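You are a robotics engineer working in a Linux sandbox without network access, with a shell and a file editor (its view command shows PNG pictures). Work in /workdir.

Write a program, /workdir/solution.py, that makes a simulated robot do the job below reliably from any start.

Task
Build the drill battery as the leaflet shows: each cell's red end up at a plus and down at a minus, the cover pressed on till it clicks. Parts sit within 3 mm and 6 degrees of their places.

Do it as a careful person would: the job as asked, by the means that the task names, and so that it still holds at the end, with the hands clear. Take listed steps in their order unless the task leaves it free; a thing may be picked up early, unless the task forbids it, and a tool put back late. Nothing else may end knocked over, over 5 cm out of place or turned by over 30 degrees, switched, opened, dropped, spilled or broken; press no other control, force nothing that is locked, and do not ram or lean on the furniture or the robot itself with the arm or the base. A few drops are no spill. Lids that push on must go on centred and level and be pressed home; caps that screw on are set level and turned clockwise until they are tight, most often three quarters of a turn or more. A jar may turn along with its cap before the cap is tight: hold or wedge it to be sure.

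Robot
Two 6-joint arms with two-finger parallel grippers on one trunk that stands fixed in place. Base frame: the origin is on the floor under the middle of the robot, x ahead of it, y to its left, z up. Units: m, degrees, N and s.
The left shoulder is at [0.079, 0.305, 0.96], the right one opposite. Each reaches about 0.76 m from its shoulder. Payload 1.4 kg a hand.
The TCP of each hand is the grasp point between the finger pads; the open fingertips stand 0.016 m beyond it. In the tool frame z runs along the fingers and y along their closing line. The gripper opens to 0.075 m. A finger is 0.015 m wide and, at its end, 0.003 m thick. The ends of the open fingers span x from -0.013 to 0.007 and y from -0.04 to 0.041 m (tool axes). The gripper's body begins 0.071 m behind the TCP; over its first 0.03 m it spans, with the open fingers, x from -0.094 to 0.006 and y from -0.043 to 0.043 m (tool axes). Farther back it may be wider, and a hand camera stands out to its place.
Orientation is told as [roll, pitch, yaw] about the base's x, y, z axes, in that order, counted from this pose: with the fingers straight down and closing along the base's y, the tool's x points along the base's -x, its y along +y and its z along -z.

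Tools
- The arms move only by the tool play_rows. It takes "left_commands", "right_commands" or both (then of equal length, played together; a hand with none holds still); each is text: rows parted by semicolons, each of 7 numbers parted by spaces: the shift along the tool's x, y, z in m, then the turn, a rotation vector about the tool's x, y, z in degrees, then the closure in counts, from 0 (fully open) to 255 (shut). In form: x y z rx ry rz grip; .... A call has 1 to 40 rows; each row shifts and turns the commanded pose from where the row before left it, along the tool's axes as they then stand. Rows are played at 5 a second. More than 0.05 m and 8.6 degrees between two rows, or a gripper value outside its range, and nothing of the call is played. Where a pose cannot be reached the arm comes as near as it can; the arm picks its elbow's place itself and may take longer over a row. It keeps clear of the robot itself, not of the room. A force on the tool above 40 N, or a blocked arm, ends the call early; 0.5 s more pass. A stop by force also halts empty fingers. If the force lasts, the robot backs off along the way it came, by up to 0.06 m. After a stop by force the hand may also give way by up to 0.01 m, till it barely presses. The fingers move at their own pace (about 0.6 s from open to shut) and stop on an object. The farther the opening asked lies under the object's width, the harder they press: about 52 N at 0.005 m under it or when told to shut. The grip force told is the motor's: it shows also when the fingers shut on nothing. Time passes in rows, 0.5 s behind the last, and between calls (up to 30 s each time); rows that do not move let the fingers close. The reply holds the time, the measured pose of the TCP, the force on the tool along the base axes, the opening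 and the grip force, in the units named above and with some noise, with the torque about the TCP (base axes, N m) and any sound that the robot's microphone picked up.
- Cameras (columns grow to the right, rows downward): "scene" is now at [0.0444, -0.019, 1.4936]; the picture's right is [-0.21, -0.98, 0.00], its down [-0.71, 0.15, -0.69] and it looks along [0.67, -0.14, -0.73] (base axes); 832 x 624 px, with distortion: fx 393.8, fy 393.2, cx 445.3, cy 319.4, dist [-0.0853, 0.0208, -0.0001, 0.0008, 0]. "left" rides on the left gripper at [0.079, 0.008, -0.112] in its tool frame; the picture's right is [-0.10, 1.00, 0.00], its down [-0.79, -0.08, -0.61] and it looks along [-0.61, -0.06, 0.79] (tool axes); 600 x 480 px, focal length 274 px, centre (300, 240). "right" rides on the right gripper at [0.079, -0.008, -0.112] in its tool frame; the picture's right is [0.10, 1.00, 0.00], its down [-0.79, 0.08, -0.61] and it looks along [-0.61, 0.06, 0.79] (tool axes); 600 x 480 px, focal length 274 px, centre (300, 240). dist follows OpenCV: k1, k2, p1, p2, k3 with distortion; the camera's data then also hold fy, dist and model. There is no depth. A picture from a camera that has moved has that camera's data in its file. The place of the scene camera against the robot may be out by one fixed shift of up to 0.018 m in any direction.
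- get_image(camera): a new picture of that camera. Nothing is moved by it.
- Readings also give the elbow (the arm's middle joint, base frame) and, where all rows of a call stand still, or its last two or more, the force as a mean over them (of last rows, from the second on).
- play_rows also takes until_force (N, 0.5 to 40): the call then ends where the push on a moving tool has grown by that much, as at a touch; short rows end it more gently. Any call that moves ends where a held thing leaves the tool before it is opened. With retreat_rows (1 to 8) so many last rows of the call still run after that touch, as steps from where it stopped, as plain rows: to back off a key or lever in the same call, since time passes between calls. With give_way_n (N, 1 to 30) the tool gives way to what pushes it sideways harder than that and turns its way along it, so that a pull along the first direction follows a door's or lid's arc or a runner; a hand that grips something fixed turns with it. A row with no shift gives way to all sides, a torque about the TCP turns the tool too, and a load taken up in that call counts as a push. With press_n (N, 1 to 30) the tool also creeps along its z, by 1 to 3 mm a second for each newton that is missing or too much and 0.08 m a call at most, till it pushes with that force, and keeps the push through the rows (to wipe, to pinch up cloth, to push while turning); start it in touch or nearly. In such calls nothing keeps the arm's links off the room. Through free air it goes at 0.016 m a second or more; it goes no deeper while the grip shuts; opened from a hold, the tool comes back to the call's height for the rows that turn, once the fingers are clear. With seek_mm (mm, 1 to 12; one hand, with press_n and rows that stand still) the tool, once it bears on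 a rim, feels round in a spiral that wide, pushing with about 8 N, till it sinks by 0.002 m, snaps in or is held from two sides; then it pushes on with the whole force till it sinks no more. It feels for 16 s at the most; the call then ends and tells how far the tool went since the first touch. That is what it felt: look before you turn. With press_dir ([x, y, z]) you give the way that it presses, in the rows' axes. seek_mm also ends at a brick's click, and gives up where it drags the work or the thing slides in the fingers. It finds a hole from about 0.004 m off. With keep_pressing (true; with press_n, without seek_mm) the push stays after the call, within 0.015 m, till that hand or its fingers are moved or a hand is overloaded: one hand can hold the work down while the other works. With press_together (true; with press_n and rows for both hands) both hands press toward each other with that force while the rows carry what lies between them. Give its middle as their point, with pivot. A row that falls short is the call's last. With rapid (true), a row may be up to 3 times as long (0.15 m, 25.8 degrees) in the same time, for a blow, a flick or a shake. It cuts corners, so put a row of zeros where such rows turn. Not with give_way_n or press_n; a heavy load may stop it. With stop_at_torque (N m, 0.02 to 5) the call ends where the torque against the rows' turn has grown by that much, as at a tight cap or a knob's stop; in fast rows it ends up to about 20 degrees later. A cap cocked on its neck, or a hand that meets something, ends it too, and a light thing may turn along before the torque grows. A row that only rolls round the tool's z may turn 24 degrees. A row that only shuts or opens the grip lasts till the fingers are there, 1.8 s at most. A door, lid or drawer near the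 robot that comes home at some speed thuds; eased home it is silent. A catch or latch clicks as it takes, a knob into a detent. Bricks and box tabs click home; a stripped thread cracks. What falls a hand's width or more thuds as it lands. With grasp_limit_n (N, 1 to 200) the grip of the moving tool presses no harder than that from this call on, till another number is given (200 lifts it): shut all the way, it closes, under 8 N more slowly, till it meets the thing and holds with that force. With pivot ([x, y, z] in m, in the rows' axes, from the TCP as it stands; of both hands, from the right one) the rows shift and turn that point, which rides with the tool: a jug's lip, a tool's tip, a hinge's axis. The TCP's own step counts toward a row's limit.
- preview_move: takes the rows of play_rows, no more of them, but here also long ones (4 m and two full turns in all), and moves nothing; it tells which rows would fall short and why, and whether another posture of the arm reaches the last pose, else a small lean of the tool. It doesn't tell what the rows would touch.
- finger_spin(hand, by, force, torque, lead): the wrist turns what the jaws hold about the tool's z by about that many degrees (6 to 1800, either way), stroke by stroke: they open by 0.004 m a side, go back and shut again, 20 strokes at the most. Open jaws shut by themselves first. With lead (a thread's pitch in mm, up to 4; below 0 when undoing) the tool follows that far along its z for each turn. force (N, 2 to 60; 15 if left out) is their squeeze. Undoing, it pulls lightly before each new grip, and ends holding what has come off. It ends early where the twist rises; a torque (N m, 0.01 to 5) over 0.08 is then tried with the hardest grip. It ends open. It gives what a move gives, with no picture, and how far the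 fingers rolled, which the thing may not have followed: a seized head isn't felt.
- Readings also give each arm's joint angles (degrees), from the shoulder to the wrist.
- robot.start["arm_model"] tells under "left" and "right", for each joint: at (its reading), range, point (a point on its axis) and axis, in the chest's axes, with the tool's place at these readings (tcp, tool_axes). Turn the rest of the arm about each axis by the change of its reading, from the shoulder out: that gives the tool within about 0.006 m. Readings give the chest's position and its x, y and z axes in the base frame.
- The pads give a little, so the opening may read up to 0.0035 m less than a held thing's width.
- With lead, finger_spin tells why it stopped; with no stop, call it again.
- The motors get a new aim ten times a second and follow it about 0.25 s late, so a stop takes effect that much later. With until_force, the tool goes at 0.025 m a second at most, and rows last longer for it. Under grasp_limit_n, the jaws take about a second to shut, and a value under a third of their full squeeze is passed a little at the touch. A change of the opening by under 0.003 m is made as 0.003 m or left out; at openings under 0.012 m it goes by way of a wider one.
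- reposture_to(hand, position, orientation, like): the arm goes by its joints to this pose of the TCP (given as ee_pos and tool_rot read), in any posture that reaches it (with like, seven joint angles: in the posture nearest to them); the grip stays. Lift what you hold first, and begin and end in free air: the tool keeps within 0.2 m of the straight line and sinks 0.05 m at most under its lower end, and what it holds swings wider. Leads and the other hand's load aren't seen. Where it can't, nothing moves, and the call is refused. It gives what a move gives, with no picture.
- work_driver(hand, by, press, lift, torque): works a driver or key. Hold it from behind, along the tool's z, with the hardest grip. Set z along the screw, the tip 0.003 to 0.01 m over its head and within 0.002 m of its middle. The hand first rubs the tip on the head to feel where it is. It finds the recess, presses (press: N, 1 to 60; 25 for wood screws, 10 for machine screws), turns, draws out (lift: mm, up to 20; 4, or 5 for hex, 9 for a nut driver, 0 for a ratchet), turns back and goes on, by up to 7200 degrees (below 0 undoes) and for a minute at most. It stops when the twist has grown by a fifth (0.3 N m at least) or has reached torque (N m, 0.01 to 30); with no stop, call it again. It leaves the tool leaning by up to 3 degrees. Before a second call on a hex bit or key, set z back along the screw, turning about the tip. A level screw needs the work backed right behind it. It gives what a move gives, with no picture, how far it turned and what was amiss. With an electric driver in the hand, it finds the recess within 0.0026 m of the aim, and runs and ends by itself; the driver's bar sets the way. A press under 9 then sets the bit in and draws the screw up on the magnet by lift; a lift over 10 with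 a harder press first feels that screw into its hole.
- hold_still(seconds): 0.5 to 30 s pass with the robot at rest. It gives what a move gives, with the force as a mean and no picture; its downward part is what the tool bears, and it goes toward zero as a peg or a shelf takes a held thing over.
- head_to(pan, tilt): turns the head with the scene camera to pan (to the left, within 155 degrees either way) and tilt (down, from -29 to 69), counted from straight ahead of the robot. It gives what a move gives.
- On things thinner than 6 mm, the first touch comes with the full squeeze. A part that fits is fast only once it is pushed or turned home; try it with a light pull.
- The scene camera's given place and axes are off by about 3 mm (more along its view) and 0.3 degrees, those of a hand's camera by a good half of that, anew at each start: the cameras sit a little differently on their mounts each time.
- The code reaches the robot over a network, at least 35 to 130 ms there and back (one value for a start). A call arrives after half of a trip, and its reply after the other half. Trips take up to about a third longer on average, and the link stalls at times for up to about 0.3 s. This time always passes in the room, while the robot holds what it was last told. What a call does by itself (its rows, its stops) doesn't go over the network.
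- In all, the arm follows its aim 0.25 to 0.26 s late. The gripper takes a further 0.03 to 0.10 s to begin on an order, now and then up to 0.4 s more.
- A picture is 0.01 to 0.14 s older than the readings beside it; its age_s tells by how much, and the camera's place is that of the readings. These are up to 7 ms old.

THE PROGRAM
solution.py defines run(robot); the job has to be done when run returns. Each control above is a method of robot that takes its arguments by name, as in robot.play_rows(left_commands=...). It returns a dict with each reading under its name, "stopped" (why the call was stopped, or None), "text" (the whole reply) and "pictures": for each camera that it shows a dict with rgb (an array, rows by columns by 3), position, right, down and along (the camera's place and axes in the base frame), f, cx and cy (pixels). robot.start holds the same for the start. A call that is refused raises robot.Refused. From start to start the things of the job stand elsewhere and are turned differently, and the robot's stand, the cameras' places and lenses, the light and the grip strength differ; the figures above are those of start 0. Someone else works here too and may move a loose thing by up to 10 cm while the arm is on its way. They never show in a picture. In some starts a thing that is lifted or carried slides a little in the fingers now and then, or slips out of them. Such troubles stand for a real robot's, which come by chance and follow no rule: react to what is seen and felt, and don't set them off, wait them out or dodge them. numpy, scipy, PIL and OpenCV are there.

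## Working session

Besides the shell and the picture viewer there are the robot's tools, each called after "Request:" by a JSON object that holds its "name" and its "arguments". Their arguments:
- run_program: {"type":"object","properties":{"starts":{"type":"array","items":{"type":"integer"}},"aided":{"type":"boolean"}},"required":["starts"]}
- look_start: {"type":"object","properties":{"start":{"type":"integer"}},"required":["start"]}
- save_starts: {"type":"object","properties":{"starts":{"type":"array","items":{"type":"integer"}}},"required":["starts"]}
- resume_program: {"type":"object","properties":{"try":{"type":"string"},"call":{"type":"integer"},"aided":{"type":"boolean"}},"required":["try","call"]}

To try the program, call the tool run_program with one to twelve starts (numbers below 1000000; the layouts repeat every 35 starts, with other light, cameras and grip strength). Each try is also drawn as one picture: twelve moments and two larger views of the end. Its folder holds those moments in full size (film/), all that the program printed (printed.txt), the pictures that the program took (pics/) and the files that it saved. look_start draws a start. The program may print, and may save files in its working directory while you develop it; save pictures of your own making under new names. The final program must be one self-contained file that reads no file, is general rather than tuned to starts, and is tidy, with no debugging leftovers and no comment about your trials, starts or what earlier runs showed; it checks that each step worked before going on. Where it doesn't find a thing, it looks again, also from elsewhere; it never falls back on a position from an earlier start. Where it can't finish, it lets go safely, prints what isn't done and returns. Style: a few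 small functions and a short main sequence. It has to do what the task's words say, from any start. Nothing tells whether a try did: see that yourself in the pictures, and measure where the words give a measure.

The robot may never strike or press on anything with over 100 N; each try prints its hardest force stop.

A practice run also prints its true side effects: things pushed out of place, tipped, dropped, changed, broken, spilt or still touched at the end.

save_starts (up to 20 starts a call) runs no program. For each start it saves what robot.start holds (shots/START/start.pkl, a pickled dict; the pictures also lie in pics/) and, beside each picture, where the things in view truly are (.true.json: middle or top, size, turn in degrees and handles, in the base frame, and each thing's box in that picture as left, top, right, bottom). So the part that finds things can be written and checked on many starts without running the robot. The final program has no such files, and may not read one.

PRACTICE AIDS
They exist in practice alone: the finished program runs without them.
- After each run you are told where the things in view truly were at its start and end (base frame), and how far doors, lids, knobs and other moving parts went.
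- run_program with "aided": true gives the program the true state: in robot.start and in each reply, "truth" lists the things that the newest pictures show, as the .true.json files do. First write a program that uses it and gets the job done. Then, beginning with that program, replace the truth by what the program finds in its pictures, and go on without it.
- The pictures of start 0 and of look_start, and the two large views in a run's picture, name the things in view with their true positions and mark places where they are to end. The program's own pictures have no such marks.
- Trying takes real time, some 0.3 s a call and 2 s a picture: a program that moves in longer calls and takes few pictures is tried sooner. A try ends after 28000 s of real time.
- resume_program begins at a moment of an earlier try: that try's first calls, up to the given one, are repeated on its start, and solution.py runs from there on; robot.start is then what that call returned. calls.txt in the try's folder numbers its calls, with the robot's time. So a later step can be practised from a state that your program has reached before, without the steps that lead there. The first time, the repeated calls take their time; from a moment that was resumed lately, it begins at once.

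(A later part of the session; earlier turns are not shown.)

```bash
cd /workdir && ls -la && cat src/kin.py && cat src/vis.py
```

```text
total 80
drwxr-xr-x  8 agent agent 4096 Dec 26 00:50 .
drwxr-xr-x 22 root  root  4096 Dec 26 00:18 ..
-rw-r--r--  1 agent agent 5074 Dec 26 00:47 cal.py
-rw-r--r--  1 agent agent 1241 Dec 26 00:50 cal2.py
-rw-r--r--  1 agent agent 2046 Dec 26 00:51 cal3.py
-rw-r--r--  1 agent agent 1150 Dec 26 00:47 dev.py
-rw-r--r--  1 agent agent  690 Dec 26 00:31 kin0.py
-rw-r--r--  1 agent agent  764 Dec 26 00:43 mlog.py
-rw-r--r--  1 agent agent  693 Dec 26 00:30 mont.py
drwxr-xr-x  2 agent agent 4096 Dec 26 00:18 pics
drwxr-xr-x 10 agent agent 4096 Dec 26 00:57 runs
drwxr-xr-x 22 agent agent 4096 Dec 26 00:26 shots
-rw-r--r--  1 agent agent 4642 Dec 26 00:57 solution.py
drwxr-xr-x  2 agent agent 4096 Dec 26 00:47 src
drwxr-xr-x  3 agent agent 4096 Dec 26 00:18 start0
-rw-r--r--  1 agent agent  767 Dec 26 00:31 stats.py
-rw-r--r--  1 agent agent  763 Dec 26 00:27 truths.py
drwxr-xr-x  2 agent agent 4096 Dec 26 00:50 v
import numpy as np, cv2, pickle, time
from scipy.spatial.transform import Rotation as Rot
np.set_printoptions(precision=4,suppress=True,linewidth=160)
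R0=np.diag([-1.,1,-1])
def rot(rpy): return Rot.from_euler('xyz',rpy,degrees=True).as_matrix()@R0
def rpy(R): return Rot.from_matrix(R@R0).as_euler('xyz',degrees=True)
def turn(ax,a): return Rot.from_euler(ax,a,degrees=True).as_matrix()
def pose(p,R):
    T=np.eye(4);T[:3,:3]=R;T[:3,3]=p;return T
def hand(p,heading,tilt): return pose(p,turn('z',heading)@turn('y',-tilt)@R0)
SG={'left':1,'right':-1}
LO=np.array([-148,-88,2,-88,2,-118.]);HI=np.array([173,118,175,88,178,118.])
def fk(side,q):
    s=SG[side];A=turn('z',-s*q[0]);B=turn('y',q[1]+q[2]+q[3]-180)
    W=np.array([.02,0,0])+turn('y',q[1])@[0,0,.264]+turn('y',q[1]+q[2]-90)@[.245,0,.06]+B@[0,0,-.074]
    R=A@B@turn('x',s*(q[4]-90))@turn('z',s*q[5])@R0
    return pose(np.array([.06,.3*s,.96])+A@W+R@[.044,0,.1663],R)
def ik(side,T):
    s=SG[side];R=T[:3,:3]
    W=T[:3,3]-R@[.044,0,.1663]-[.06,.3*s,.96]
    az=np.degrees(np.arctan2(W[1],W[0]))
    ph,a,b=Rot.from_matrix(turn('z',-az)@R@R0).as_euler('YXZ',degrees=True)
    x=np.hypot(W[0],W[1])-.02+.074*np.sin(np.radians(ph));z=W[2]+.074*np.cos(np.radians(ph))
    l1,l2=.264,np.hypot(.245,.06)
    c=(x*x+z*z-l1*l1-l2*l2)/(2*l1*l2)
    if abs(c)>1: return None
    bend=np.arccos(c)
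    q2=np.degrees(np.arctan2(x,z)-np.arctan2(l2*np.sin(bend),l1+l2*np.cos(bend)))
    q3=np.degrees(bend+np.arctan2(.06,.245))
    return np.array([-s*az,q2,q3,ph+180-q2-q3,90+s*a,s*b])
def interp(A,B,step=0.04,ang=8):
    rv=Rot.from_matrix(A[:3,:3].T@B[:3,:3]).as_rotvec()
    n=int(max(1,np.ceil(np.linalg.norm(A[:3,3]-B[:3,3])/step),np.ceil(np.degrees(np.linalg.norm(rv))/ang)))
    return [pose(A[:3,3]+(B[:3,3]-A[:3,3])*k/n,A[:3,:3]@Rot.from_rotvec(rv*k/n).as_matrix()) for k in range(1,n+1)]
class Arm:
    def __init__(s,robot,side):
        s.r=robot;s.side=side;s.take(robot.start);s.cmd=s.T.copy();s.g=0
    def take(s,r):
        s.last=r;s.T=pose(r[s.side+'_ee_pos'],rot(r[s.side+'_tool_rot']));s.q=np.delete(r[s.side+'_joint angles'],2)
        s.F=np.array(r[s.side+'_contact_force']);s.M=np.array(r[s.side+'_wrist_torque'])
    def rows(s,Ts):
        out=[];C=s.cmd
        for T in Ts:
            D=np.linalg.inv(C)@T;C=T
            out.append(' '.join('%.6f'%v for v in [*D[:3,3],*Rot.from_matrix(D[:3,:3]).as_rotvec(degrees=True)])+' %d'%s.g)
        return ';'.join(out)
    def play(s,Ts,**kw):
        r=s.r.play_rows(**{s.side+'_commands':s.rows(Ts)},**kw)
        s.cmd=Ts[-1].copy();s.take(r);return r
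    def go(s,T,**kw):
        assert ik(s.side,T) is not None
        return s.play(interp(s.cmd,T),**kw)
    def show(s,tag=''):
        D=s.T[:3,3]-s.cmd[:3,3]
        print(tag,'t',s.last['clock'],'err mm',np.round(D*1000,1),'dq',np.round(ik(s.side,s.T)-ik(s.side,s.cmd),2),'F',s.F,'M',s.M,s.last['stopped'] or '')
from collections import namedtuple
from scipy.ndimage import map_coordinates
inv=np.linalg.inv
def shift(x=0.0,y=0.0,z=0.0): return pose([x,y,z],np.eye(3))
def carry(T,P): return np.asarray(P)@T[:3,:3].T+T[:3,3]
def unit(v): return v/(np.linalg.norm(v,axis=-1,keepdims=True)+1e-12)
def nudge(d): return pose(d[:3],Rot.from_rotvec(d[3:]).as_matrix())

BLACK,PIT,GREY,WHITE,RED=(42,42,46),(14,14,16),(70,72,76),(200,200,205),(190,35,35)
GREEN,ORANGE,BEIGE,SLATE,BENCH=(30,125,55),(205,95,40),(200,200,185),(65,68,85),(125,115,100)
Solid=namedtuple('Solid','round frame half colour')

def box(x,y,z,colour):
    lo,hi=np.array([x,y,z]).T/1000
    return Solid(False,shift(*(lo+hi)/2),np.abs(hi-lo)/2,colour)
def rod(x,y,z,width,colour,R=np.eye(3)):
    return Solid(True,pose(np.array([x,y,np.mean(z)])/1000,R),np.array([width,width,z[1]-z[0]])/2000,colour)
def placed(shape,T): return [s._replace(frame=T@s.frame) for s in shape]

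def cast(solids,eye,rays):
    """Distance to, and shaded colour of, the first solid on each ray."""
    depth,colour=np.full(len(rays),np.inf),np.tile(np.array(BENCH,float),(len(rays),1))
    for s in solids:
        o,d=carry(inv(s.frame),eye),rays@s.frame[:3,:3]+1e-12
        a,b=(-s.half-o)/d,(s.half-o)/d
        near,far=np.minimum(a,b),np.maximum(a,b)
        if s.round:
            dd=(d[:,:2]**2).sum(1);mid=-d[:,:2]@o[:2]/dd
            root=mid**2-(o[:2]@o[:2]-s.half[0]**2)/dd
            chord=np.sqrt(np.abs(root))*np.sign(root)
            near[:,:2],far[:,:2]=(mid-chord)[:,None],(mid+chord)[:,None]
        t=near.max(1);hit=(t<far.min(1))&(t>0)&(t<depth)
        depth[hit]=t[hit]
        colour[hit]=np.outer(np.where(near[hit,2]==t[hit],1,0.65),s.colour)
    return depth,colour

def outline(s,eye,gap):
    """Points along a solid's edges, and the edges' directions there."""
    def line(a,b):
        n=int(np.linalg.norm(b-a)/gap+0.37)
        return a+np.outer((np.arange(n)+0.5)/max(n,1),b-a),np.tile(unit(b-a),(n,1))
    h=s.half;parts=[]
    if s.round:
        a=np.linspace(0,2*np.pi,int(2*np.pi*h[0]/gap+0.37)+2,endpoint=False)
        ring=np.c_[np.cos(a),np.sin(a),0*a]
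        parts=[(ring*h+[0,0,z],np.cross([0,0,1],ring)) for z in ([h[2],-h[2]] if h[2]>2e-4 else [0])]
        e=carry(inv(s.frame),eye)
        for side in (1,-1):
            a=np.arctan2(e[1],e[0])+side*np.arccos(min(1,h[0]/np.hypot(e[0],e[1])))
            parts.append(line(h*[np.cos(a),np.sin(a),-1],h*[np.cos(a),np.sin(a),1]))
    else:
        for k in range(3):
            for u,v in ((1,1),(1,-1),(-1,1),(-1,-1)):
                a,b=np.roll([-1,u,v],k),np.roll([1,u,v],k)
                if h[2]>2e-4 or a[2]>0: parts.append(line(h*a,h*b))
    return carry(s.frame,np.vstack([p for p,_ in parts])),np.vstack([t for _,t in parts])@s.frame[:3,:3].T

class View:
    def __init__(self,pic,pose_=None):
        R=Rot.from_matrix(np.c_[pic['right'],pic['down'],pic['along']]).as_matrix()
        self.pose=pose(pic['position'],R)
        self.f=np.array([pic['f'],pic.get('fy',pic['f'])]);self.c=np.array([pic['cx'],pic['cy']])-0.5
        rgb=pic['rgb']
        if 'dist' in pic:
            K=np.array([[self.f[0],0,self.c[0]],[0,self.f[1],self.c[1]],[0,0,1]])
            rgb=cv2.undistort(rgb,K,np.array(pic['dist']))
        self.rgb=rgb.astype(np.float32);self.free=np.ones(rgb.shape[:2],np.uint8)
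        self.free[:4]=self.free[-4:]=self.free[:,:4]=self.free[:,-4:]=0
        self.slopes={}
    def pixels(self,P): return P[...,:2]/np.maximum(P[...,2:],1e-3)*self.f+self.c
    def rays(self,uv): return unit(np.concatenate([(uv-self.c)/self.f,np.ones_like(uv[...,:1])],-1))
    def at(self,image,uv):
        u,v=np.rint(uv[...,0]).astype(int),np.rint(uv[...,1]).astype(int)
        return image[v.clip(0,image.shape[0]-1),u.clip(0,image.shape[1]-1)]
    def sample(self,uv):
        return cv2.remap(self.rgb,uv.astype(np.float32),None,cv2.INTER_CUBIC,borderMode=cv2.BORDER_REPLICATE)
    def slope(self,blur):
        if blur not in self.slopes:
            L=cv2.GaussianBlur(np.log(self.rgb+20),(0,0),blur)
            self.slopes[blur]=np.concatenate(np.gradient(L,axis=(1,0)),2)*(2.5*np.hypot(blur,1))*self.free[...,None]
        return self.slopes[blur]

Edges=namedtuple('Edges','index points tangents change')
def normals(view,T,P,D):
    X=carry(T,P);uv=view.pixels(X)
    t=unit(view.pixels(X+1e-4*D@T[:3,:3].T)-uv)
    return uv,np.c_[-t[:,1],t[:,0]]
def all_edges(shape,T,gap):
    eye=inv(T)[:3,3]
    return [np.vstack(a) for a in zip(*[outline(s,eye,gap) for s in shape])]
def edges(view,shape,T,others=(),gap=0.002):
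    """The shape's edge points that show at pose T (camera frame), with the colour change across each."""
    P,D=all_edges(shape,T,gap)
    uv,n=normals(view,T,P,D)
    X=carry(T,P);far=np.linalg.norm(X,axis=1)
    solids=placed(shape,T)+[s._replace(colour=(0,0,0)) for s in others]
    i=np.flatnonzero((view.at(view.free,uv)>0)&(X[:,2]>0.02))
    i=i[cast(solids,np.zeros(3),unit(X[i]))[0]>far[i]-4e-4]
    offsets=np.array([-1.8,-0.3,0.3,1.8])[:,None,None]
    colour=cast(solids,np.zeros(3),view.rays(uv[i]+offsets*n[i]).reshape(-1,3))[1].reshape(4,-1,3)
    L=np.log(colour+20);change=L[2]-L[1]
    clean=(np.abs(L[0]-L[1]).max(1)<0.5)&(np.abs(L[3]-L[2]).max(1)<0.5)&(colour.min((0,2))>0)
    keep=clean&(np.linalg.norm(change,axis=1)>0.25)
    return Edges(i[keep],P[i[keep]],D[i[keep]],change[keep])

def measure(view,e,T,reach):
    """For each edge point, how far along its normal the picture's edge lies, and how plain it is."""
    uv,n=normals(view,T,e.points,e.tangents)
    steps=np.arange(-reach-2,reach+2.01,0.5)
    grid=uv[:,None]+steps[:,None]*n[:,None]
    side=np.c_[n[:,1],-n[:,0]][:,None]
    rgb=np.maximum(sum(view.sample(grid+k*side) for k in (-1.2,0,1.2))/3,0)
    L=np.einsum('nsc,nc->ns',np.log(rgb+20),unit(e.change))
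    rise=L[:,6:-2]-L[:,2:-6]
    rows=np.arange(len(uv));k=np.argmax(np.minimum(rise,0.6)*(1-0.5*(steps[4:-4]/reach)**2)+0.05*rise,1)
    for _ in range(3):
        part=rgb[rows[:,None],k[:,None]+np.arange(9)]
        gain=np.einsum('nsc,nc->ns',np.diff(part,axis=1),unit(part[:,7]-part[:,1]))
        gain=np.maximum(gain-0.25*gain.max(1,keepdims=True),0)+1e-6
        at=k+gain@(np.arange(8)-3.5)/gain.sum(1)
        k=np.clip(np.rint(at).astype(int),0,rise.shape[1]-1)
    plain=np.clip(rise[rows,k]/np.minimum(0.5*np.linalg.norm(e.change,axis=1),0.5),0,1)
    return uv+(at*0.5-reach)[:,None]*n,n,plain

def fit(view,shape,T,others=(),slack=(.02,.02,.02,.2,.2,.2),reaches=(6,4,3,2,2),prior=None,gap=0.002):
    """Refines pose T on the picture's edges; gives the pose, the share of edges found and their count."""
    prior=T if prior is None else prior
    stiff=1/np.array(slack)**2
    for k,reach in enumerate(reaches):
        if k%2==0: e=edges(view,shape,T,others,gap)
        if len(e.points)<12: return T,0.0,0
        goal,n,plain=measure(view,e,T,reach)
        for scale in (reach/2,reach/3,reach/5):
            miss=lambda T:((goal-view.pixels(carry(T,e.points)))*n).sum(1)
            r=miss(T);J=np.stack([(r-miss(T@nudge(d*1e-5)))/1e-5 for d in np.eye(6)],1)
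            w=plain**2/(1+(r/scale)**2)**2
            back=inv(T)@prior;back=np.r_[back[:3,3],Rot.from_matrix(back[:3,:3]).as_rotvec()]
            T=T@nudge(np.linalg.solve(J.T*w@J+np.diag(stiff),J.T@(w*r)+stiff*back))
    return T,float(np.mean(plain*np.exp(-(miss(T)/0.9)**2))),len(r)

def search(view,shape,guesses,span,others=(),blur=2.0,gap=0.004,keep=3):
    """Slides each guessed pose over the picture by up to span pixels; gives the best poses."""
    steps=np.arange(-span,span+1,blur);grid=np.stack(np.meshgrid(steps,steps),-1).reshape(-1,1,2)
    found=[]
    for T in guesses:
        e=edges(view,shape,T,others,gap)
        if len(e.points)<8: continue
        uv,n=normals(view,T,e.points,e.tangents)
        want=(n[:,:,None]*unit(e.change)[:,None]).reshape(-1,6)
        score=np.tanh(np.einsum('gnc,nc->gn',view.at(view.slope(blur),uv+grid),want)/0.5).sum(1)/(len(uv)+10)
        mid=uv.mean(0);a,b=view.rays(np.array([mid,mid+grid[score.argmax(),0]]))
        found.append((score.max(),nudge(np.r_[0,0,0,np.cross(a,b)])@T))
    return [T for _,T in sorted(found,key=lambda f:-f[0])[:keep]]
```

```bash
cd /workdir && cat dev.py cal.py cal2.py cal3.py && cat solution.py | tail -80
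```

```text
exec(open('/workdir/src/kin.py').read());exec(open('/workdir/src/vis.py').read())
def draw(view,items,crop=None,k=3,gam=0.6,flip=True):
    im=cv2.resize((255*(view.rgb/255)**gam).astype(np.uint8)[:,:,::-1],None,fx=k,fy=k,interpolation=cv2.INTER_CUBIC)
    im[cv2.resize(view.free,None,fx=k,fy=k,interpolation=0)==0]//=2
    U=[]
    for shape,T,*o in items:
        e=edges(view,shape,T,*o);uv=view.pixels(carry(T,e.points));U.append(uv)
        for p in uv: cv2.circle(im,tuple(np.rint(((p+.5)*k-.5)*4).astype(int)),4,(0,255,255),-1,cv2.LINE_AA,2)
    if crop:
        U=np.vstack(U);c=((U.min(0)+U.max(0))/2*k).astype(int) if len(U) else np.array([300*k,240*k]);w,h=crop[0]*k,crop[1]*k
        x=np.clip(c[0]-w//2,0,im.shape[1]-w);y=np.clip(c[1]-h//2,0,im.shape[0]-h);im=im[y:y+h,x:x+w]
    return im[::-1,::-1].copy() if flip else im
def sheet(ims,cols,out='/workdir/v/a.png'):
    ims=list(ims)
    while len(ims)%cols: ims.append(np.zeros_like(ims[0]))
    cv2.imwrite(out,np.vstack([np.hstack(ims[i:i+cols]) for i in range(0,len(ims),cols)]))
def truepose(t): return pose([t['centre'][0],t['centre'][1],t['foot_top_z'][0]],turn('z',t['yaw']))
from dev import *
import sys
from scipy.optimize import least_squares
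SIDE=turn('x',90)
def case(d):
    s=[box((-77,77),(-d['w'],d['w']),(0,d['h0']),BLACK)._replace() ] if 0 else []
    for g in(1,-1):
        s+=[box((-77,77),(g*d['iy'],g*d['w']),(0,d['h0']),BLACK),box((g*d['ix'],g*77),(-d['w'],d['w']),(0,d['h0']),BLACK),
            box((-d['ux'],d['ux']),(g*d['iy'],g*d['uy']),(d['h0'],d['h1']),BLACK),box((g*d['ix'],g*d['ux']),(-d['uy'],d['uy']),(d['h0'],d['h1']),BLACK)]
        s.append(box((-d['ix'],d['ix']),(g*(d['iy']-.01),g*d['iy']),(0,d['h1']-.01),PIT))
        s.append(box((g*(d['ix']-.01),g*d['ix']),(-d['iy'],d['iy']),(0,d['h1']-.01),PIT))
        for k in range(5):
            plus=(k%2==0)==(g<0)
            s.append(rod((k-2)*d['sp'],g*(d['w']+d['so']),(d['sz']-.05,d['sz']+.05),d['sd'],RED if plus else WHITE,SIDE))
            s.append(rod((k-2)*d['p'],g*d['py'],(d['fz']-.1,d['fz']),d['fd'],(110,20,20) if plus else GREY))
    s+=[box((-d['ix'],d['ix']),(-d['iy'],d['iy']),(0,d['fz']-.1),PIT),box((-d['ix'],d['ix']),(-.6,.6),(0,d['h1']-1),PIT)]
    s+=[box((k*d['p']-.6,k*d['p']+.6),(-d['iy'],d['iy']),(0,d['h1']-1),PIT) for k in(-1.5,-.5,.5,1.5)]
    s+=[rod(-d['rx'],0,(d['h1'],d['rh']),d['rd'],RED),rod(d['wx'],0,(d['h1'],d['wh']),d['wd'],(250,250,250))]
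    return s
DC=dict(w=30,h0=21,h1=28,iy=25,ix=62.5,ux=74.5,uy=27.5,sp=25,so=0.1,sz=10.5,sd=14,p=25,py=12.5,fz=3,fd=20,rx=68,wx=68,rh=55.5,wh=55.5,rd=7,wd=4.5)
def board(d):
    s=[box((-73.5,73.5),(-d['w'],d['w']),(0,d['t']),ORANGE),box((d['b0'],d['b1']),(-d['bw'],d['bw']),(d['t'],d['bh']),BLACK)]
    s+=[box((k*d['p']-d['sw'],k*d['p']+d['sw']),(-d['sl'],d['sl']),(d['t'],d['t']+.1),WHITE) for k in(-2,0,1,2)]
    s+=[box((d['g0'],d['g1']),(g*d['bw'],g*(d['bw']+.5)),(d['gz0'],d['gz1']),(200,130,30)) for g in (1,-1)]
    s+=[rod(-d['rx'],0,(d['t'],d['t']+.1),d['rd'],(90,75,55)),rod(d['wx'],0,(d['t'],d['t']+.1),d['wd'],(90,75,55))]
    return s
DB=dict(w=25,t=2,b0=-35,b1=-15,bw=8,bh=50,p=25,sw=4,sl=18,g0=-31,g1=-19,gz0=34,gz1=48,rx=68,wx=68,rd=9,wd=6)
def cover(d):
    s=[box((-77,77),(-d['w'],d['w']),(0,d['h']),BEIGE),box((d['c0'],d['c1']),(-d['cw'],d['cw']),(d['h'],d['H']),BEIGE),
       box((d['i0'],d['i1']),(-d['iw'],d['iw']),(d['H'],d['H']+.1),(120,120,105)),box((d['l0'],d['l1']),(-d['lw'],d['lw']),(d['h'],d['h']+.1),SLATE)]
    return s
DV=dict(w=30,h=40,H=60,c0=-39,c1=-11,cw=12.5,i0=-36,i1=-14,iw=9.5,l0=2,l1=60,lw=20)
M={'battery case':(case,DC),'link board':(board,DB),'battery cover':(cover,DV)}
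def mask(v,side):
    for poly in ([(95,141),(170,60),(238,100),(238,260),(229,292),(200,262),(130,200)],[(530,135),(440,60),(366,100),(366,265),(374,292),(400,265),(480,200)],[(100,0),(500,0),(500,152),(100,152)]):
        cv2.fillConvexPoly(v.free,np.array([599,479])-np.array(poly),0)
        if side=='left': cv2.fillConvexPoly(v.free,np.array([599,479])-np.array(poly)+[20,0],0)
if __name__=='__main__':
    name=sys.argv[1];fn,d=M[name];fixed=sys.argv[2:]
    log=pickle.load(open('runs/005_start18/log.pkl','rb'))
    tr=truepose([t for t in log[0]['truth']+log[20]['truth']+log[30]['truth'] if t['name']==name][0])
    V=[]
    for i,r in enumerate(log):
        if r['tag']!=name and not(name=='battery case' and i in(15,17,18,20,22,23,25)):continue
        v=View(r['pictures'][r['side']]);mask(v,r['side'])
        T0=inv(v.pose)@tr
        G=[shift(*(T0[:3,3]*s))@T0@nudge(np.r_[0,0,0,0,0,np.radians(a)]) for a in(-4,0,4) for s in(-.06,0,.06)]
        res=[fit(v,fn(d),T,prior=T0) for T in search(v,fn(d),G,40)]
        T,sc,n=max(res,key=lambda r:r[1]);V.append([v,T,i,sc])
    keys=[k for k in d if k not in fixed]
    for it in range(5):
        A=np.zeros((len(keys),len(keys)));b=np.zeros(len(keys))
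        for rec in V:
            v,T=rec[:2];T,sc,n=fit(v,fn(d),T,reaches=(5,3,2));rec[1]=T;rec[3]=sc
            if sc<0.25:continue
            e=edges(v,fn(d),T);goal,n,plain=measure(v,e,T,[6,5,3,2,2][it])
            miss=lambda T,P:((goal-v.pixels(carry(T,P)))*n).sum(1)
            r=miss(T,e.points);w=plain**2/(1+(r/[4,2,1,.6,.6][it])**2)**2
            J=np.stack([(r-miss(T@nudge(x*1e-5),e.points))/1e-5 for x in np.eye(6)],1)
            K=np.stack([(r-miss(T,all_edges(fn({**d,k:d[k]+1e-5}),T,0.002)[0][e.index]))/1e-5 for k in keys],1)
            K=K-J@np.linalg.solve(J.T*w@J,J.T*w@K)
            A+=K.T*w@K;b+=K.T@(w*r)
        x=np.linalg.solve(A+np.eye(len(keys))*.5,b)
        for k,dx in zip(keys,x):d[k]+=dx
        print({k:round(float(d[k]),2) for k in keys},np.mean([r[3] for r in V]))
    print(np.sqrt(np.diag(np.linalg.inv(A+np.eye(len(keys))*.01))).round(2))
    for v,T,i,sc in V:
        E=inv(log[i]['T'])@v.pose;Tt=tr@inv(T)@inv(E)
        print(i,log[i]['side'],round(sc,2),'tcp err',np.round((Tt[:3,3]-log[i]['T'][:3,3])*1000,1),np.round(Rot.from_matrix(Tt[:3,:3]@log[i]['T'][:3,:3].T).as_rotvec(degrees=True),1),'q',log[i]['q'].round(0),'dq',(ik(log[i]['side'],Tt)-log[i]['q']).round(1) if ik(log[i]['side'],Tt) is not None else '')
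    sheet([draw(v,[(fn(d),T)],(400,260),2) for v,T,i,sc in V[1::len(V)//6][:6]],2)
from cal import *
DC.update({'w': 30.0, 'h0': 22.5, 'h1': 29.7, 'iy': 24.5, 'ix': 61.8, 'ux': 74.2, 'uy': 27.1, 'sp': 25, 'so': 0.4, 'sz': 13.0, 'sd': 15, 'p': 25, 'py': 12.5, 'fz': 3.75, 'fd': 18.4, 'rx': 68, 'wx': 68, 'rh': 54.9, 'wh': 54.8, 'rd': 8, 'wd': 5.1})
DB.update({'w': 25, 'b0': -35.6, 'b1': -14.4, 'bw': 7.7, 'bh': 48.3, 'p': 25, 'sw': 4.1, 'sl': 17.1, 'g0': -31, 'g1': -19, 'gz0': 31.83, 'gz1': 47.22, 'rd': 9, 'wd': 6})
DV.update({'w': 30., 'h': 37.5, 'H': 60, 'c0': -40, 'c1': -10, 'cw': 12.5, 'i0': -36.5, 'i1': -13.5, 'iw': 9, 'l0': 4.1, 'l1': 63.6, 'lw': 16.8})
log=pickle.load(open('runs/005_start18/log.pkl','rb'))
obs=[]
for i,r in enumerate(log):
  for name in {r['tag']}|({'battery case'} if i in(15,17,18,20,22,23,25) else set()):
    fn,d=M[name]
    tr=truepose([t for t in log[0]['truth']+log[20]['truth']+log[30]['truth'] if t['name']==name][0])
    v=View(r['pictures'][r['side']]);mask(v,r['side'])
    T0=inv(v.pose)@tr
    G=[T0@nudge(np.r_[0,0,0,0,0,np.radians(a)]) for a in(-3,3)]
    T,sc,n=max([fit(v,fn(d),T,prior=T0) for T in search(v,fn(d),G,40)],key=lambda r:r[1])
    T,sc,n=fit(v,fn(d),T)
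    obs.append((i,r['side'],name,tr,r['T'],inv(r['T'])@v.pose,T,sc))
pickle.dump(obs,open('v/obs.pkl','wb'))
from dev import *
from scipy.optimize import least_squares
obs=pickle.load(open('v/obs.pkl','rb'))
E0={}
for side in SG:
    Es=[]
    for k in range(20):
        st=pickle.load(open(f'shots/{k}/start.pkl','rb'))
        E=inv(pose(st[side+'_ee_pos'],rot(st[side+'_tool_rot'])))@View(st['pictures'][side]).pose;Es.append(np.r_[E[:3,3]*1000,Rot.from_matrix(E[:3,:3]).as_rotvec(degrees=True),st['pictures'][side]['f']])
        if k==18:E0[side]=E
    print(side,np.mean(Es,0),np.std(Es,0))
print([(o[0],round(o[7],2)) for o in obs if o[7]<0.55])
obs=[(i,s,n,tr,T@E@inv(E0[s]),E0[s],X,sc) for i,s,n,tr,T,E,X,sc in obs if sc>0.5]
names=['battery case','link board','battery cover']
def logm(T): return np.r_[T[:3,3]*1000,Rot.from_matrix(T[:3,:3]).as_rotvec(degrees=True)]
def model(kind,side,T,x):
    q=ik(side,T)
    if kind=='joint': return fk(side,q+x[:6])
    if kind=='joint+base': return shift(*x[6:9]/1000)@fk(side,q+x[:6])
    if kind=='joint+base+tool': return shift(*x[6:9]/1000)@fk(side,q+x[:6])@nudge(np.r_[x[9:12]/1000,np.radians(x[12:15])])
    if kind=='joint+basefull+tool': return shift(.06,.3*SG[side],.9)@nudge(np.r_[x[6:9]/1000,np.radians(x[15:17]),0])@shift(-.06,-.3*SG[side],-.9)@fk(side,q+x[:6])@nudge(np.r_[x[9:12]/1000,np.radians(x[12:15])])
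    if kind=='rot+shift': return pose(T[:3,3]+x[6:9]/1000,fk(side,q+x[:6])[:3,:3])
for kind in('joint','joint+base','rot+shift','joint+base+tool','joint+basefull+tool'):
  for side in('left','right'):
    O=[o for o in obs if o[1]==side]
    def res(x,raw=False):
        R=[]
        for i,s,name,tr,T,E,X,sc in O:
            k=20+6*names.index(name)
            Tt=tr@nudge(np.r_[x[k:k+3]/1000,0,0,np.radians(x[k+3])])@inv(X)@inv(E);m=model(kind,side,T,x)
            R.append(np.r_[(Tt[:3,3]-m[:3,3])*1000,Rot.from_matrix(Tt[:3,:3]@m[:3,:3].T).as_rotvec(degrees=True)])
        R=np.array(R)
        return R if raw else np.r_[(R/[1,1,1,.3,.3,.3]).ravel(),x[:20]/10,x[20:]/.5]
    s=least_squares(res,np.zeros(38));print(kind,side,res(s.x,1).std(0).round(2),s.x[:17].round(1))
def rpy(R): return Rot.from_matrix(R@R0).as_euler('xyz',degrees=True)
def turn(ax,a): return Rot.from_euler(ax,a,degrees=True).as_matrix()
def pose(p,R):
    T=np.eye(4);T[:3,:3]=R;T[:3,3]=p;return T
def hand(p,heading,tilt): return pose(p,turn('z',heading)@turn('y',-tilt)@R0)
SG={'left':1,'right':-1}
LO=np.array([-148,-88,2,-88,2,-118.]);HI=np.array([173,118,175,88,178,118.])
def fk(side,q):
    s=SG[side];A=turn('z',-s*q[0]);B=turn('y',q[1]+q[2]+q[3]-180)
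    W=np.array([.02,0,0])+turn('y',q[1])@[0,0,.264]+turn('y',q[1]+q[2]-90)@[.245,0,.06]+B@[0,0,-.074]
    R=A@B@turn('x',s*(q[4]-90))@turn('z',s*q[5])@R0
    return pose(np.array([.06,.3*s,.96])+A@W+R@[.044,0,.1663],R)
def ik(side,T):
    s=SG[side];R=T[:3,:3]
    W=T[:3,3]-R@[.044,0,.1663]-[.06,.3*s,.96]
    az=np.degrees(np.arctan2(W[1],W[0]))
    ph,a,b=Rot.from_matrix(turn('z',-az)@R@R0).as_euler('YXZ',degrees=True)
    x=np.hypot(W[0],W[1])-.02+.074*np.sin(np.radians(ph));z=W[2]+.074*np.cos(np.radians(ph))
    l1,l2=.264,np.hypot(.245,.06)
    c=(x*x+z*z-l1*l1-l2*l2)/(2*l1*l2)
    if abs(c)>1: return None
    bend=np.arccos(c)
    q2=np.degrees(np.arctan2(x,z)-np.arctan2(l2*np.sin(bend),l1+l2*np.cos(bend)))
    q3=np.degrees(bend+np.arctan2(.06,.245))
    return np.array([-s*az,q2,q3,ph+180-q2-q3,90+s*a,s*b])
def interp(A,B,step=0.04,ang=8):
    rv=Rot.from_matrix(A[:3,:3].T@B[:3,:3]).as_rotvec()
    n=int(max(1,np.ceil(np.linalg.norm(A[:3,3]-B[:3,3])/step),np.ceil(np.degrees(np.linalg.norm(rv))/ang)))
    return [pose(A[:3,3]+(B[:3,3]-A[:3,3])*k/n,A[:3,:3]@Rot.from_rotvec(rv*k/n).as_matrix()) for k in range(1,n+1)]
class Arm:
    def __init__(s,robot,side):
        s.r=robot;s.side=side;s.take(robot.start);s.cmd=s.T.copy();s.g=0
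    def take(s,r):
        s.last=r;s.T=pose(r[s.side+'_ee_pos'],rot(r[s.side+'_tool_rot']));s.q=np.delete(r[s.side+'_joint angles'],2)
        s.F=np.array(r[s.side+'_contact_force']);s.M=np.array(r[s.side+'_wrist_torque'])
    def rows(s,Ts):
        out=[];C=s.cmd
        for T in Ts:
            D=np.linalg.inv(C)@T;C=T
            out.append(' '.join('%.6f'%v for v in [*D[:3,3],*Rot.from_matrix(D[:3,:3]).as_rotvec(degrees=True)])+' %d'%s.g)
        return ';'.join(out)
    def play(s,Ts,**kw):
        r=s.r.play_rows(**{s.side+'_commands':s.rows(Ts)},**kw)
        s.cmd=Ts[-1].copy();s.take(r);return r
    def go(s,T,**kw):
        assert ik(s.side,T) is not None
        return s.play(interp(s.cmd,T),**kw)
    def show(s,tag=''):
        D=s.T[:3,3]-s.cmd[:3,3]
        print(tag,'t',s.last['clock'],'err mm',np.round(D*1000,1),'dq',np.round(ik(s.side,s.T)-ik(s.side,s.cmd),2),'F',s.F,'M',s.M,s.last['stopped'] or '')
def run(robot):
    log=[];dat=[]
    L=Arm(robot,'left');R=Arm(robot,'right')
    def pic(A,tag,cam=None):
        A.take(robot.hold_still(seconds=0.5))
        r=robot.get_image(camera=cam or A.side);r['tag']=tag;r['T']=A.T;r['q']=A.q;r['side']=cam or A.side;r['w']=A.last[A.side+'_width'];r['last']=A.last;log.append(r)
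        dat.append((A.side,A.cmd.copy(),A.T.copy(),A.F,A.M,A.last[A.side+'_mean force']))
    for A in(L,R):
        A.go(hand([0.45,0.3*SG[A.side],1.05],0,75))
        for g in(0,85,170,255):
            A.g=g;A.play([A.cmd]*3);pic(A,'g%d'%g)
        A.g=0
    L.go(hand([0.36,0.10,0.90],-90,40));R.go(hand([0.40,-0.07,0.86],0,10));pic(R,'side','left')
    R.go(hand([0.40,-0.07,0.86],90,10));pic(R,'front','left')
    R.go(hand([0.3,-0.3,0.9],0,10));L.go(hand([0.3,0.35,0.9],0,10))
    T=[t for t in robot.start['truth']]
    c=np.array([t for t in T if t['name']=='battery case'][0]['centre'])
    for A,p,h,tilt in((L,(0.371,0.359),10,10),(R,(0.414,-0.244),10,25),(L,(0.333,0.171),-20,0)):
        A.g=60
        A.go(hand([*p,0.84],h,tilt));pic(A,'hover')
        A.go(hand([*p,0.81],h,tilt));pic(A,'near')
        X=hand([*p,0.777],h,tilt);A.go(X)
        A.go(pose(A.cmd[:3,3]+X[:3,3]-A.T[:3,3],X[:3,:3]));pic(A,'at');K=A.cmd.copy()
        A.g=255;A.play([A.cmd]);pic(A,'shut')
        A.go(hand([*p,0.86],h,tilt));pic(A,'up')
        A.go(hand([c[0],c[1],0.86],-30*SG[A.side],tilt+5))
        A.go(hand([c[0],c[1],0.825],-30*SG[A.side],tilt+5));pic(A,'case')
        A.go(hand([c[0],c[1],0.86],-30*SG[A.side],tilt+5))
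        A.go(hand([*p,0.86],h,tilt));A.go(K);A.g=60;A.play([A.cmd]);A.go(hand([*p,0.86],h,tilt));pic(A,'back')
    pickle.dump((log),open('log.pkl','wb'));pickle.dump(dat,open('dat.pkl','wb'))
```

View /workdir/start0/pics/000_scene.png

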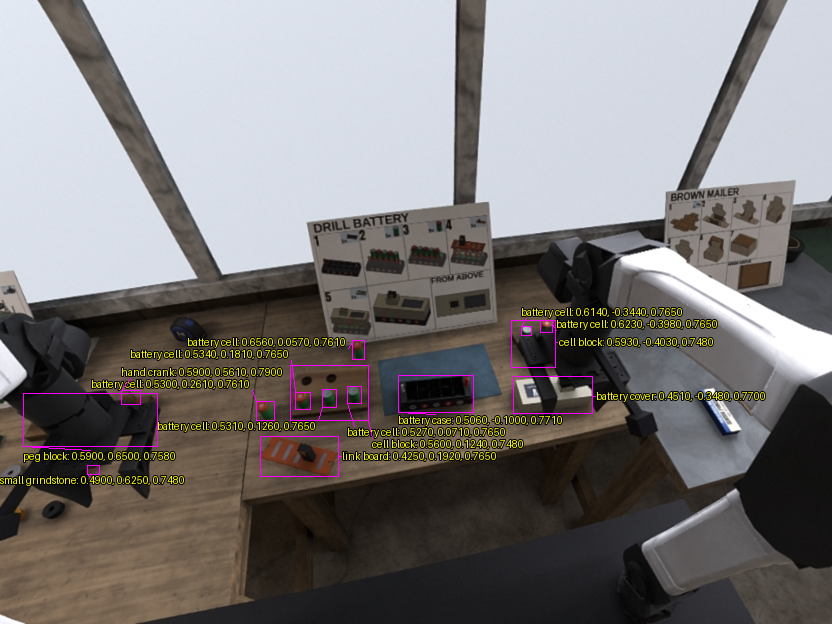

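```bash
cd /workdir && cat mlog.py truths.py stats.py && python truths.py 2>&1 | head -60; ls runs runs/007_start18; cat shots/0/pics/000_scene.true.json | head -c 2500
```

```text
import cv2,numpy as np,sys,pickle
# mlog.py log out cols scale crop(x0,y0,x1,y1 in upright picture) gamma idx...
log=pickle.load(open(sys.argv[1],'rb'));out,cols,sc=sys.argv[2],int(sys.argv[3]),float(sys.argv[4])
x0,y0,x1,y1=map(int,sys.argv[5].split(','));gam=float(sys.argv[6])
ims=[]
for i in map(int,sys.argv[7:]):
    p=list(log[i]['pictures'].values())[0]
    im=p['rgb'][::-1,::-1,::-1][y0:y1,x0:x1]
    im=(255*(im/255.)**gam).astype(np.uint8)
    im=cv2.resize(im,None,fx=sc,fy=sc,interpolation=cv2.INTER_CUBIC if sc>1 else cv2.INTER_AREA)
    cv2.putText(im,str(i),(5,20),0,0.6,(0,255,255),2)
    ims.append(im)
while len(ims)%cols: ims.append(np.zeros_like(ims[0]))
cv2.imwrite(out,np.vstack([np.hstack(ims[i:i+cols]) for i in range(0,len(ims),cols)]))
import json,sys,pickle
for s in map(int,sys.argv[1:]):
    T={}
    for c in ['scene','left','right']:
        for t in json.load(open(f'shots/{s}/pics/000_{c}.true.json'))['things']:
            T[(t['name'],tuple(t['centre']))]=t
    st=pickle.load(open(f'shots/{s}/start.pkl','rb'))
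    print('== start',s,st['head pan, tilt'],st['left_ee_pos'],st['right_ee_pos'],st['chest position'])
    for k in sorted(T):
        t=T[k]
        if t['name'].startswith(('battery','link','cell')):
            print('  ',t['name'],t['centre'],t['yaw'],t['tilt'],t['foot_top_z'] if t['name']!='battery cell' else '', {a:b for a,b in t.items() if a not in('name','centre','yaw','tilt','foot_top_z','size','box')} or '')
        else: print('    (',t['name'],t['centre'],')')
import json,sys,pickle,numpy as np
for s in range(20):
    T={}
    for c in ['scene','left','right']:
        for t in json.load(open(f'shots/{s}/pics/000_{c}.true.json'))['things']:
            T[(t['name'],tuple(t['centre']))]=t
    T=list(T.values())
    g=lambda n:[(t['centre'][0],t['centre'][1],int(t['yaw'])) for t in T if t['name']==n]
    cells=[t for t in T if t['name']=='battery cell']
    d=[min(np.hypot(t['centre'][0]-.06,t['centre'][1]-y) for y in(.3,-.3)) for t in cells]
    print(s,'case',g('battery case'),'board',g('link board'),'cover',g('battery cover'),'up/down/other',sum(t['tilt']==0 for t in cells),sum(t['tilt']==180 for t in cells),sum(t['tilt'] not in(0,180) for t in cells),'maxr %.3f'%max(d), 'z',{t['foot_top_z'][0] for t in cells})
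runs:
002_start1
003_start0
004_start0
005_start18
006_start0
006_start3
006_start7
007_start18

runs/007_start18:
calls.txt
dat.pkl
film
film.png
log.pkl
pics
printed.txt
solution.py
{"time_s": 0.0, "things": [{"name": "battery case", "centre": [0.506, -0.1, 0.771], "size": [0.154, 0.06, 0.056], "yaw": 85.0, "tilt": 0, "foot_top_z": [0.743, 0.799], "box": [398, 375, 473, 412]}, {"name": "battery cell", "centre": [0.534, 0.181, 0.765], "size": [0.022, 0.022, 0.043], "yaw": 86.0, "tilt": 0, "foot_top_z": [0.744, 0.787], "box": [295, 392, 310, 409]}, {"name": "battery cell", "centre": [0.531, 0.126, 0.765], "size": [0.022, 0.022, 0.043], "yaw": 86.0, "tilt": 180, "foot_top_z": [0.744, 0.787], "box": [322, 389, 336, 407]}, {"name": "battery cell", "centre": [0.527, 0.071, 0.765], "size": [0.022, 0.022, 0.043], "yaw": 86.0, "tilt": 180, "foot_top_z": [0.744, 0.787], "box": [347, 386, 361, 403]}, {"name": "battery cell", "centre": [0.53, 0.261, 0.761], "size": [0.022, 0.022, 0.043], "yaw": -23.0, "tilt": 0, "foot_top_z": [0.74, 0.783], "box": [256, 401, 274, 420]}, {"name": "battery cell", "centre": [0.656, 0.057, 0.761], "size": [0.022, 0.022, 0.043], "yaw": 54.0, "tilt": 0, "foot_top_z": [0.74, 0.783], "box": [352, 340, 364, 359]}, {"name": "battery cell", "centre": [0.555, -0.353, 0.765], "size": [0.022, 0.022, 0.043], "yaw": 99.0, "tilt": 180, "foot_top_z": [0.744, 0.787]}, {"name": "battery cell", "centre": [0.614, -0.344, 0.765], "size": [0.022, 0.022, 0.043], "yaw": 99.0, "tilt": 180, "foot_top_z": [0.744, 0.787], "box": [521, 326, 531, 335]}, {"name": "battery cell", "centre": [0.623, -0.398, 0.765], "size": [0.022, 0.022, 0.043], "yaw": 99.0, "tilt": 0, "foot_top_z": [0.744, 0.787], "box": [540, 320, 552, 332]}, {"name": "link board", "centre": [0.425, 0.192, 0.765],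 "size": [0.147, 0.05, 0.05], "yaw": 65.0, "tilt": 0, "foot_top_z": [0.74, 0.79], "box": [260, 436, 338, 476]}, {"name": "battery cover", "centre": [0.451, -0.348, 0.77], "size": [0.154, 0.06, 0.06], "yaw": 85.0, "tilt": 0, "foot_top_z": [0.74, 0.8], "box": [513, 376, 592, 413]}, {"name": "small grindstone", "centre": [0.49, 0.625, 0.748], "size": [0.056, 0.056, 0.016], "yaw": -90.0, "tilt": 0, "foot_top_z": [0.74, 0.756], "box": [87, 465, 99, 474]}, {"name": "hand crank", "centre": [0.59, 0.561, 0.79], "size": [0.06, 0.022, 0.056], "yaw": 90.0, "tilt": 0, "foot_top_z": [0.762, 0.818], "box": [121, 390, 140, 404]}, {"name": "cell block", "centre": [0.593, -0.403, 0.748], "size": [0.16, 0.11, 0.016], "yaw": -81.0, "tilt": 0, "foot_top_z": [0.74, 0.756], "box": [511, 320, 555, 367]}, {"name": "cell block", "centre": [0.56, 0.124, 0.748], "size": [0.16, 0.11, 0.016], "yaw":
```

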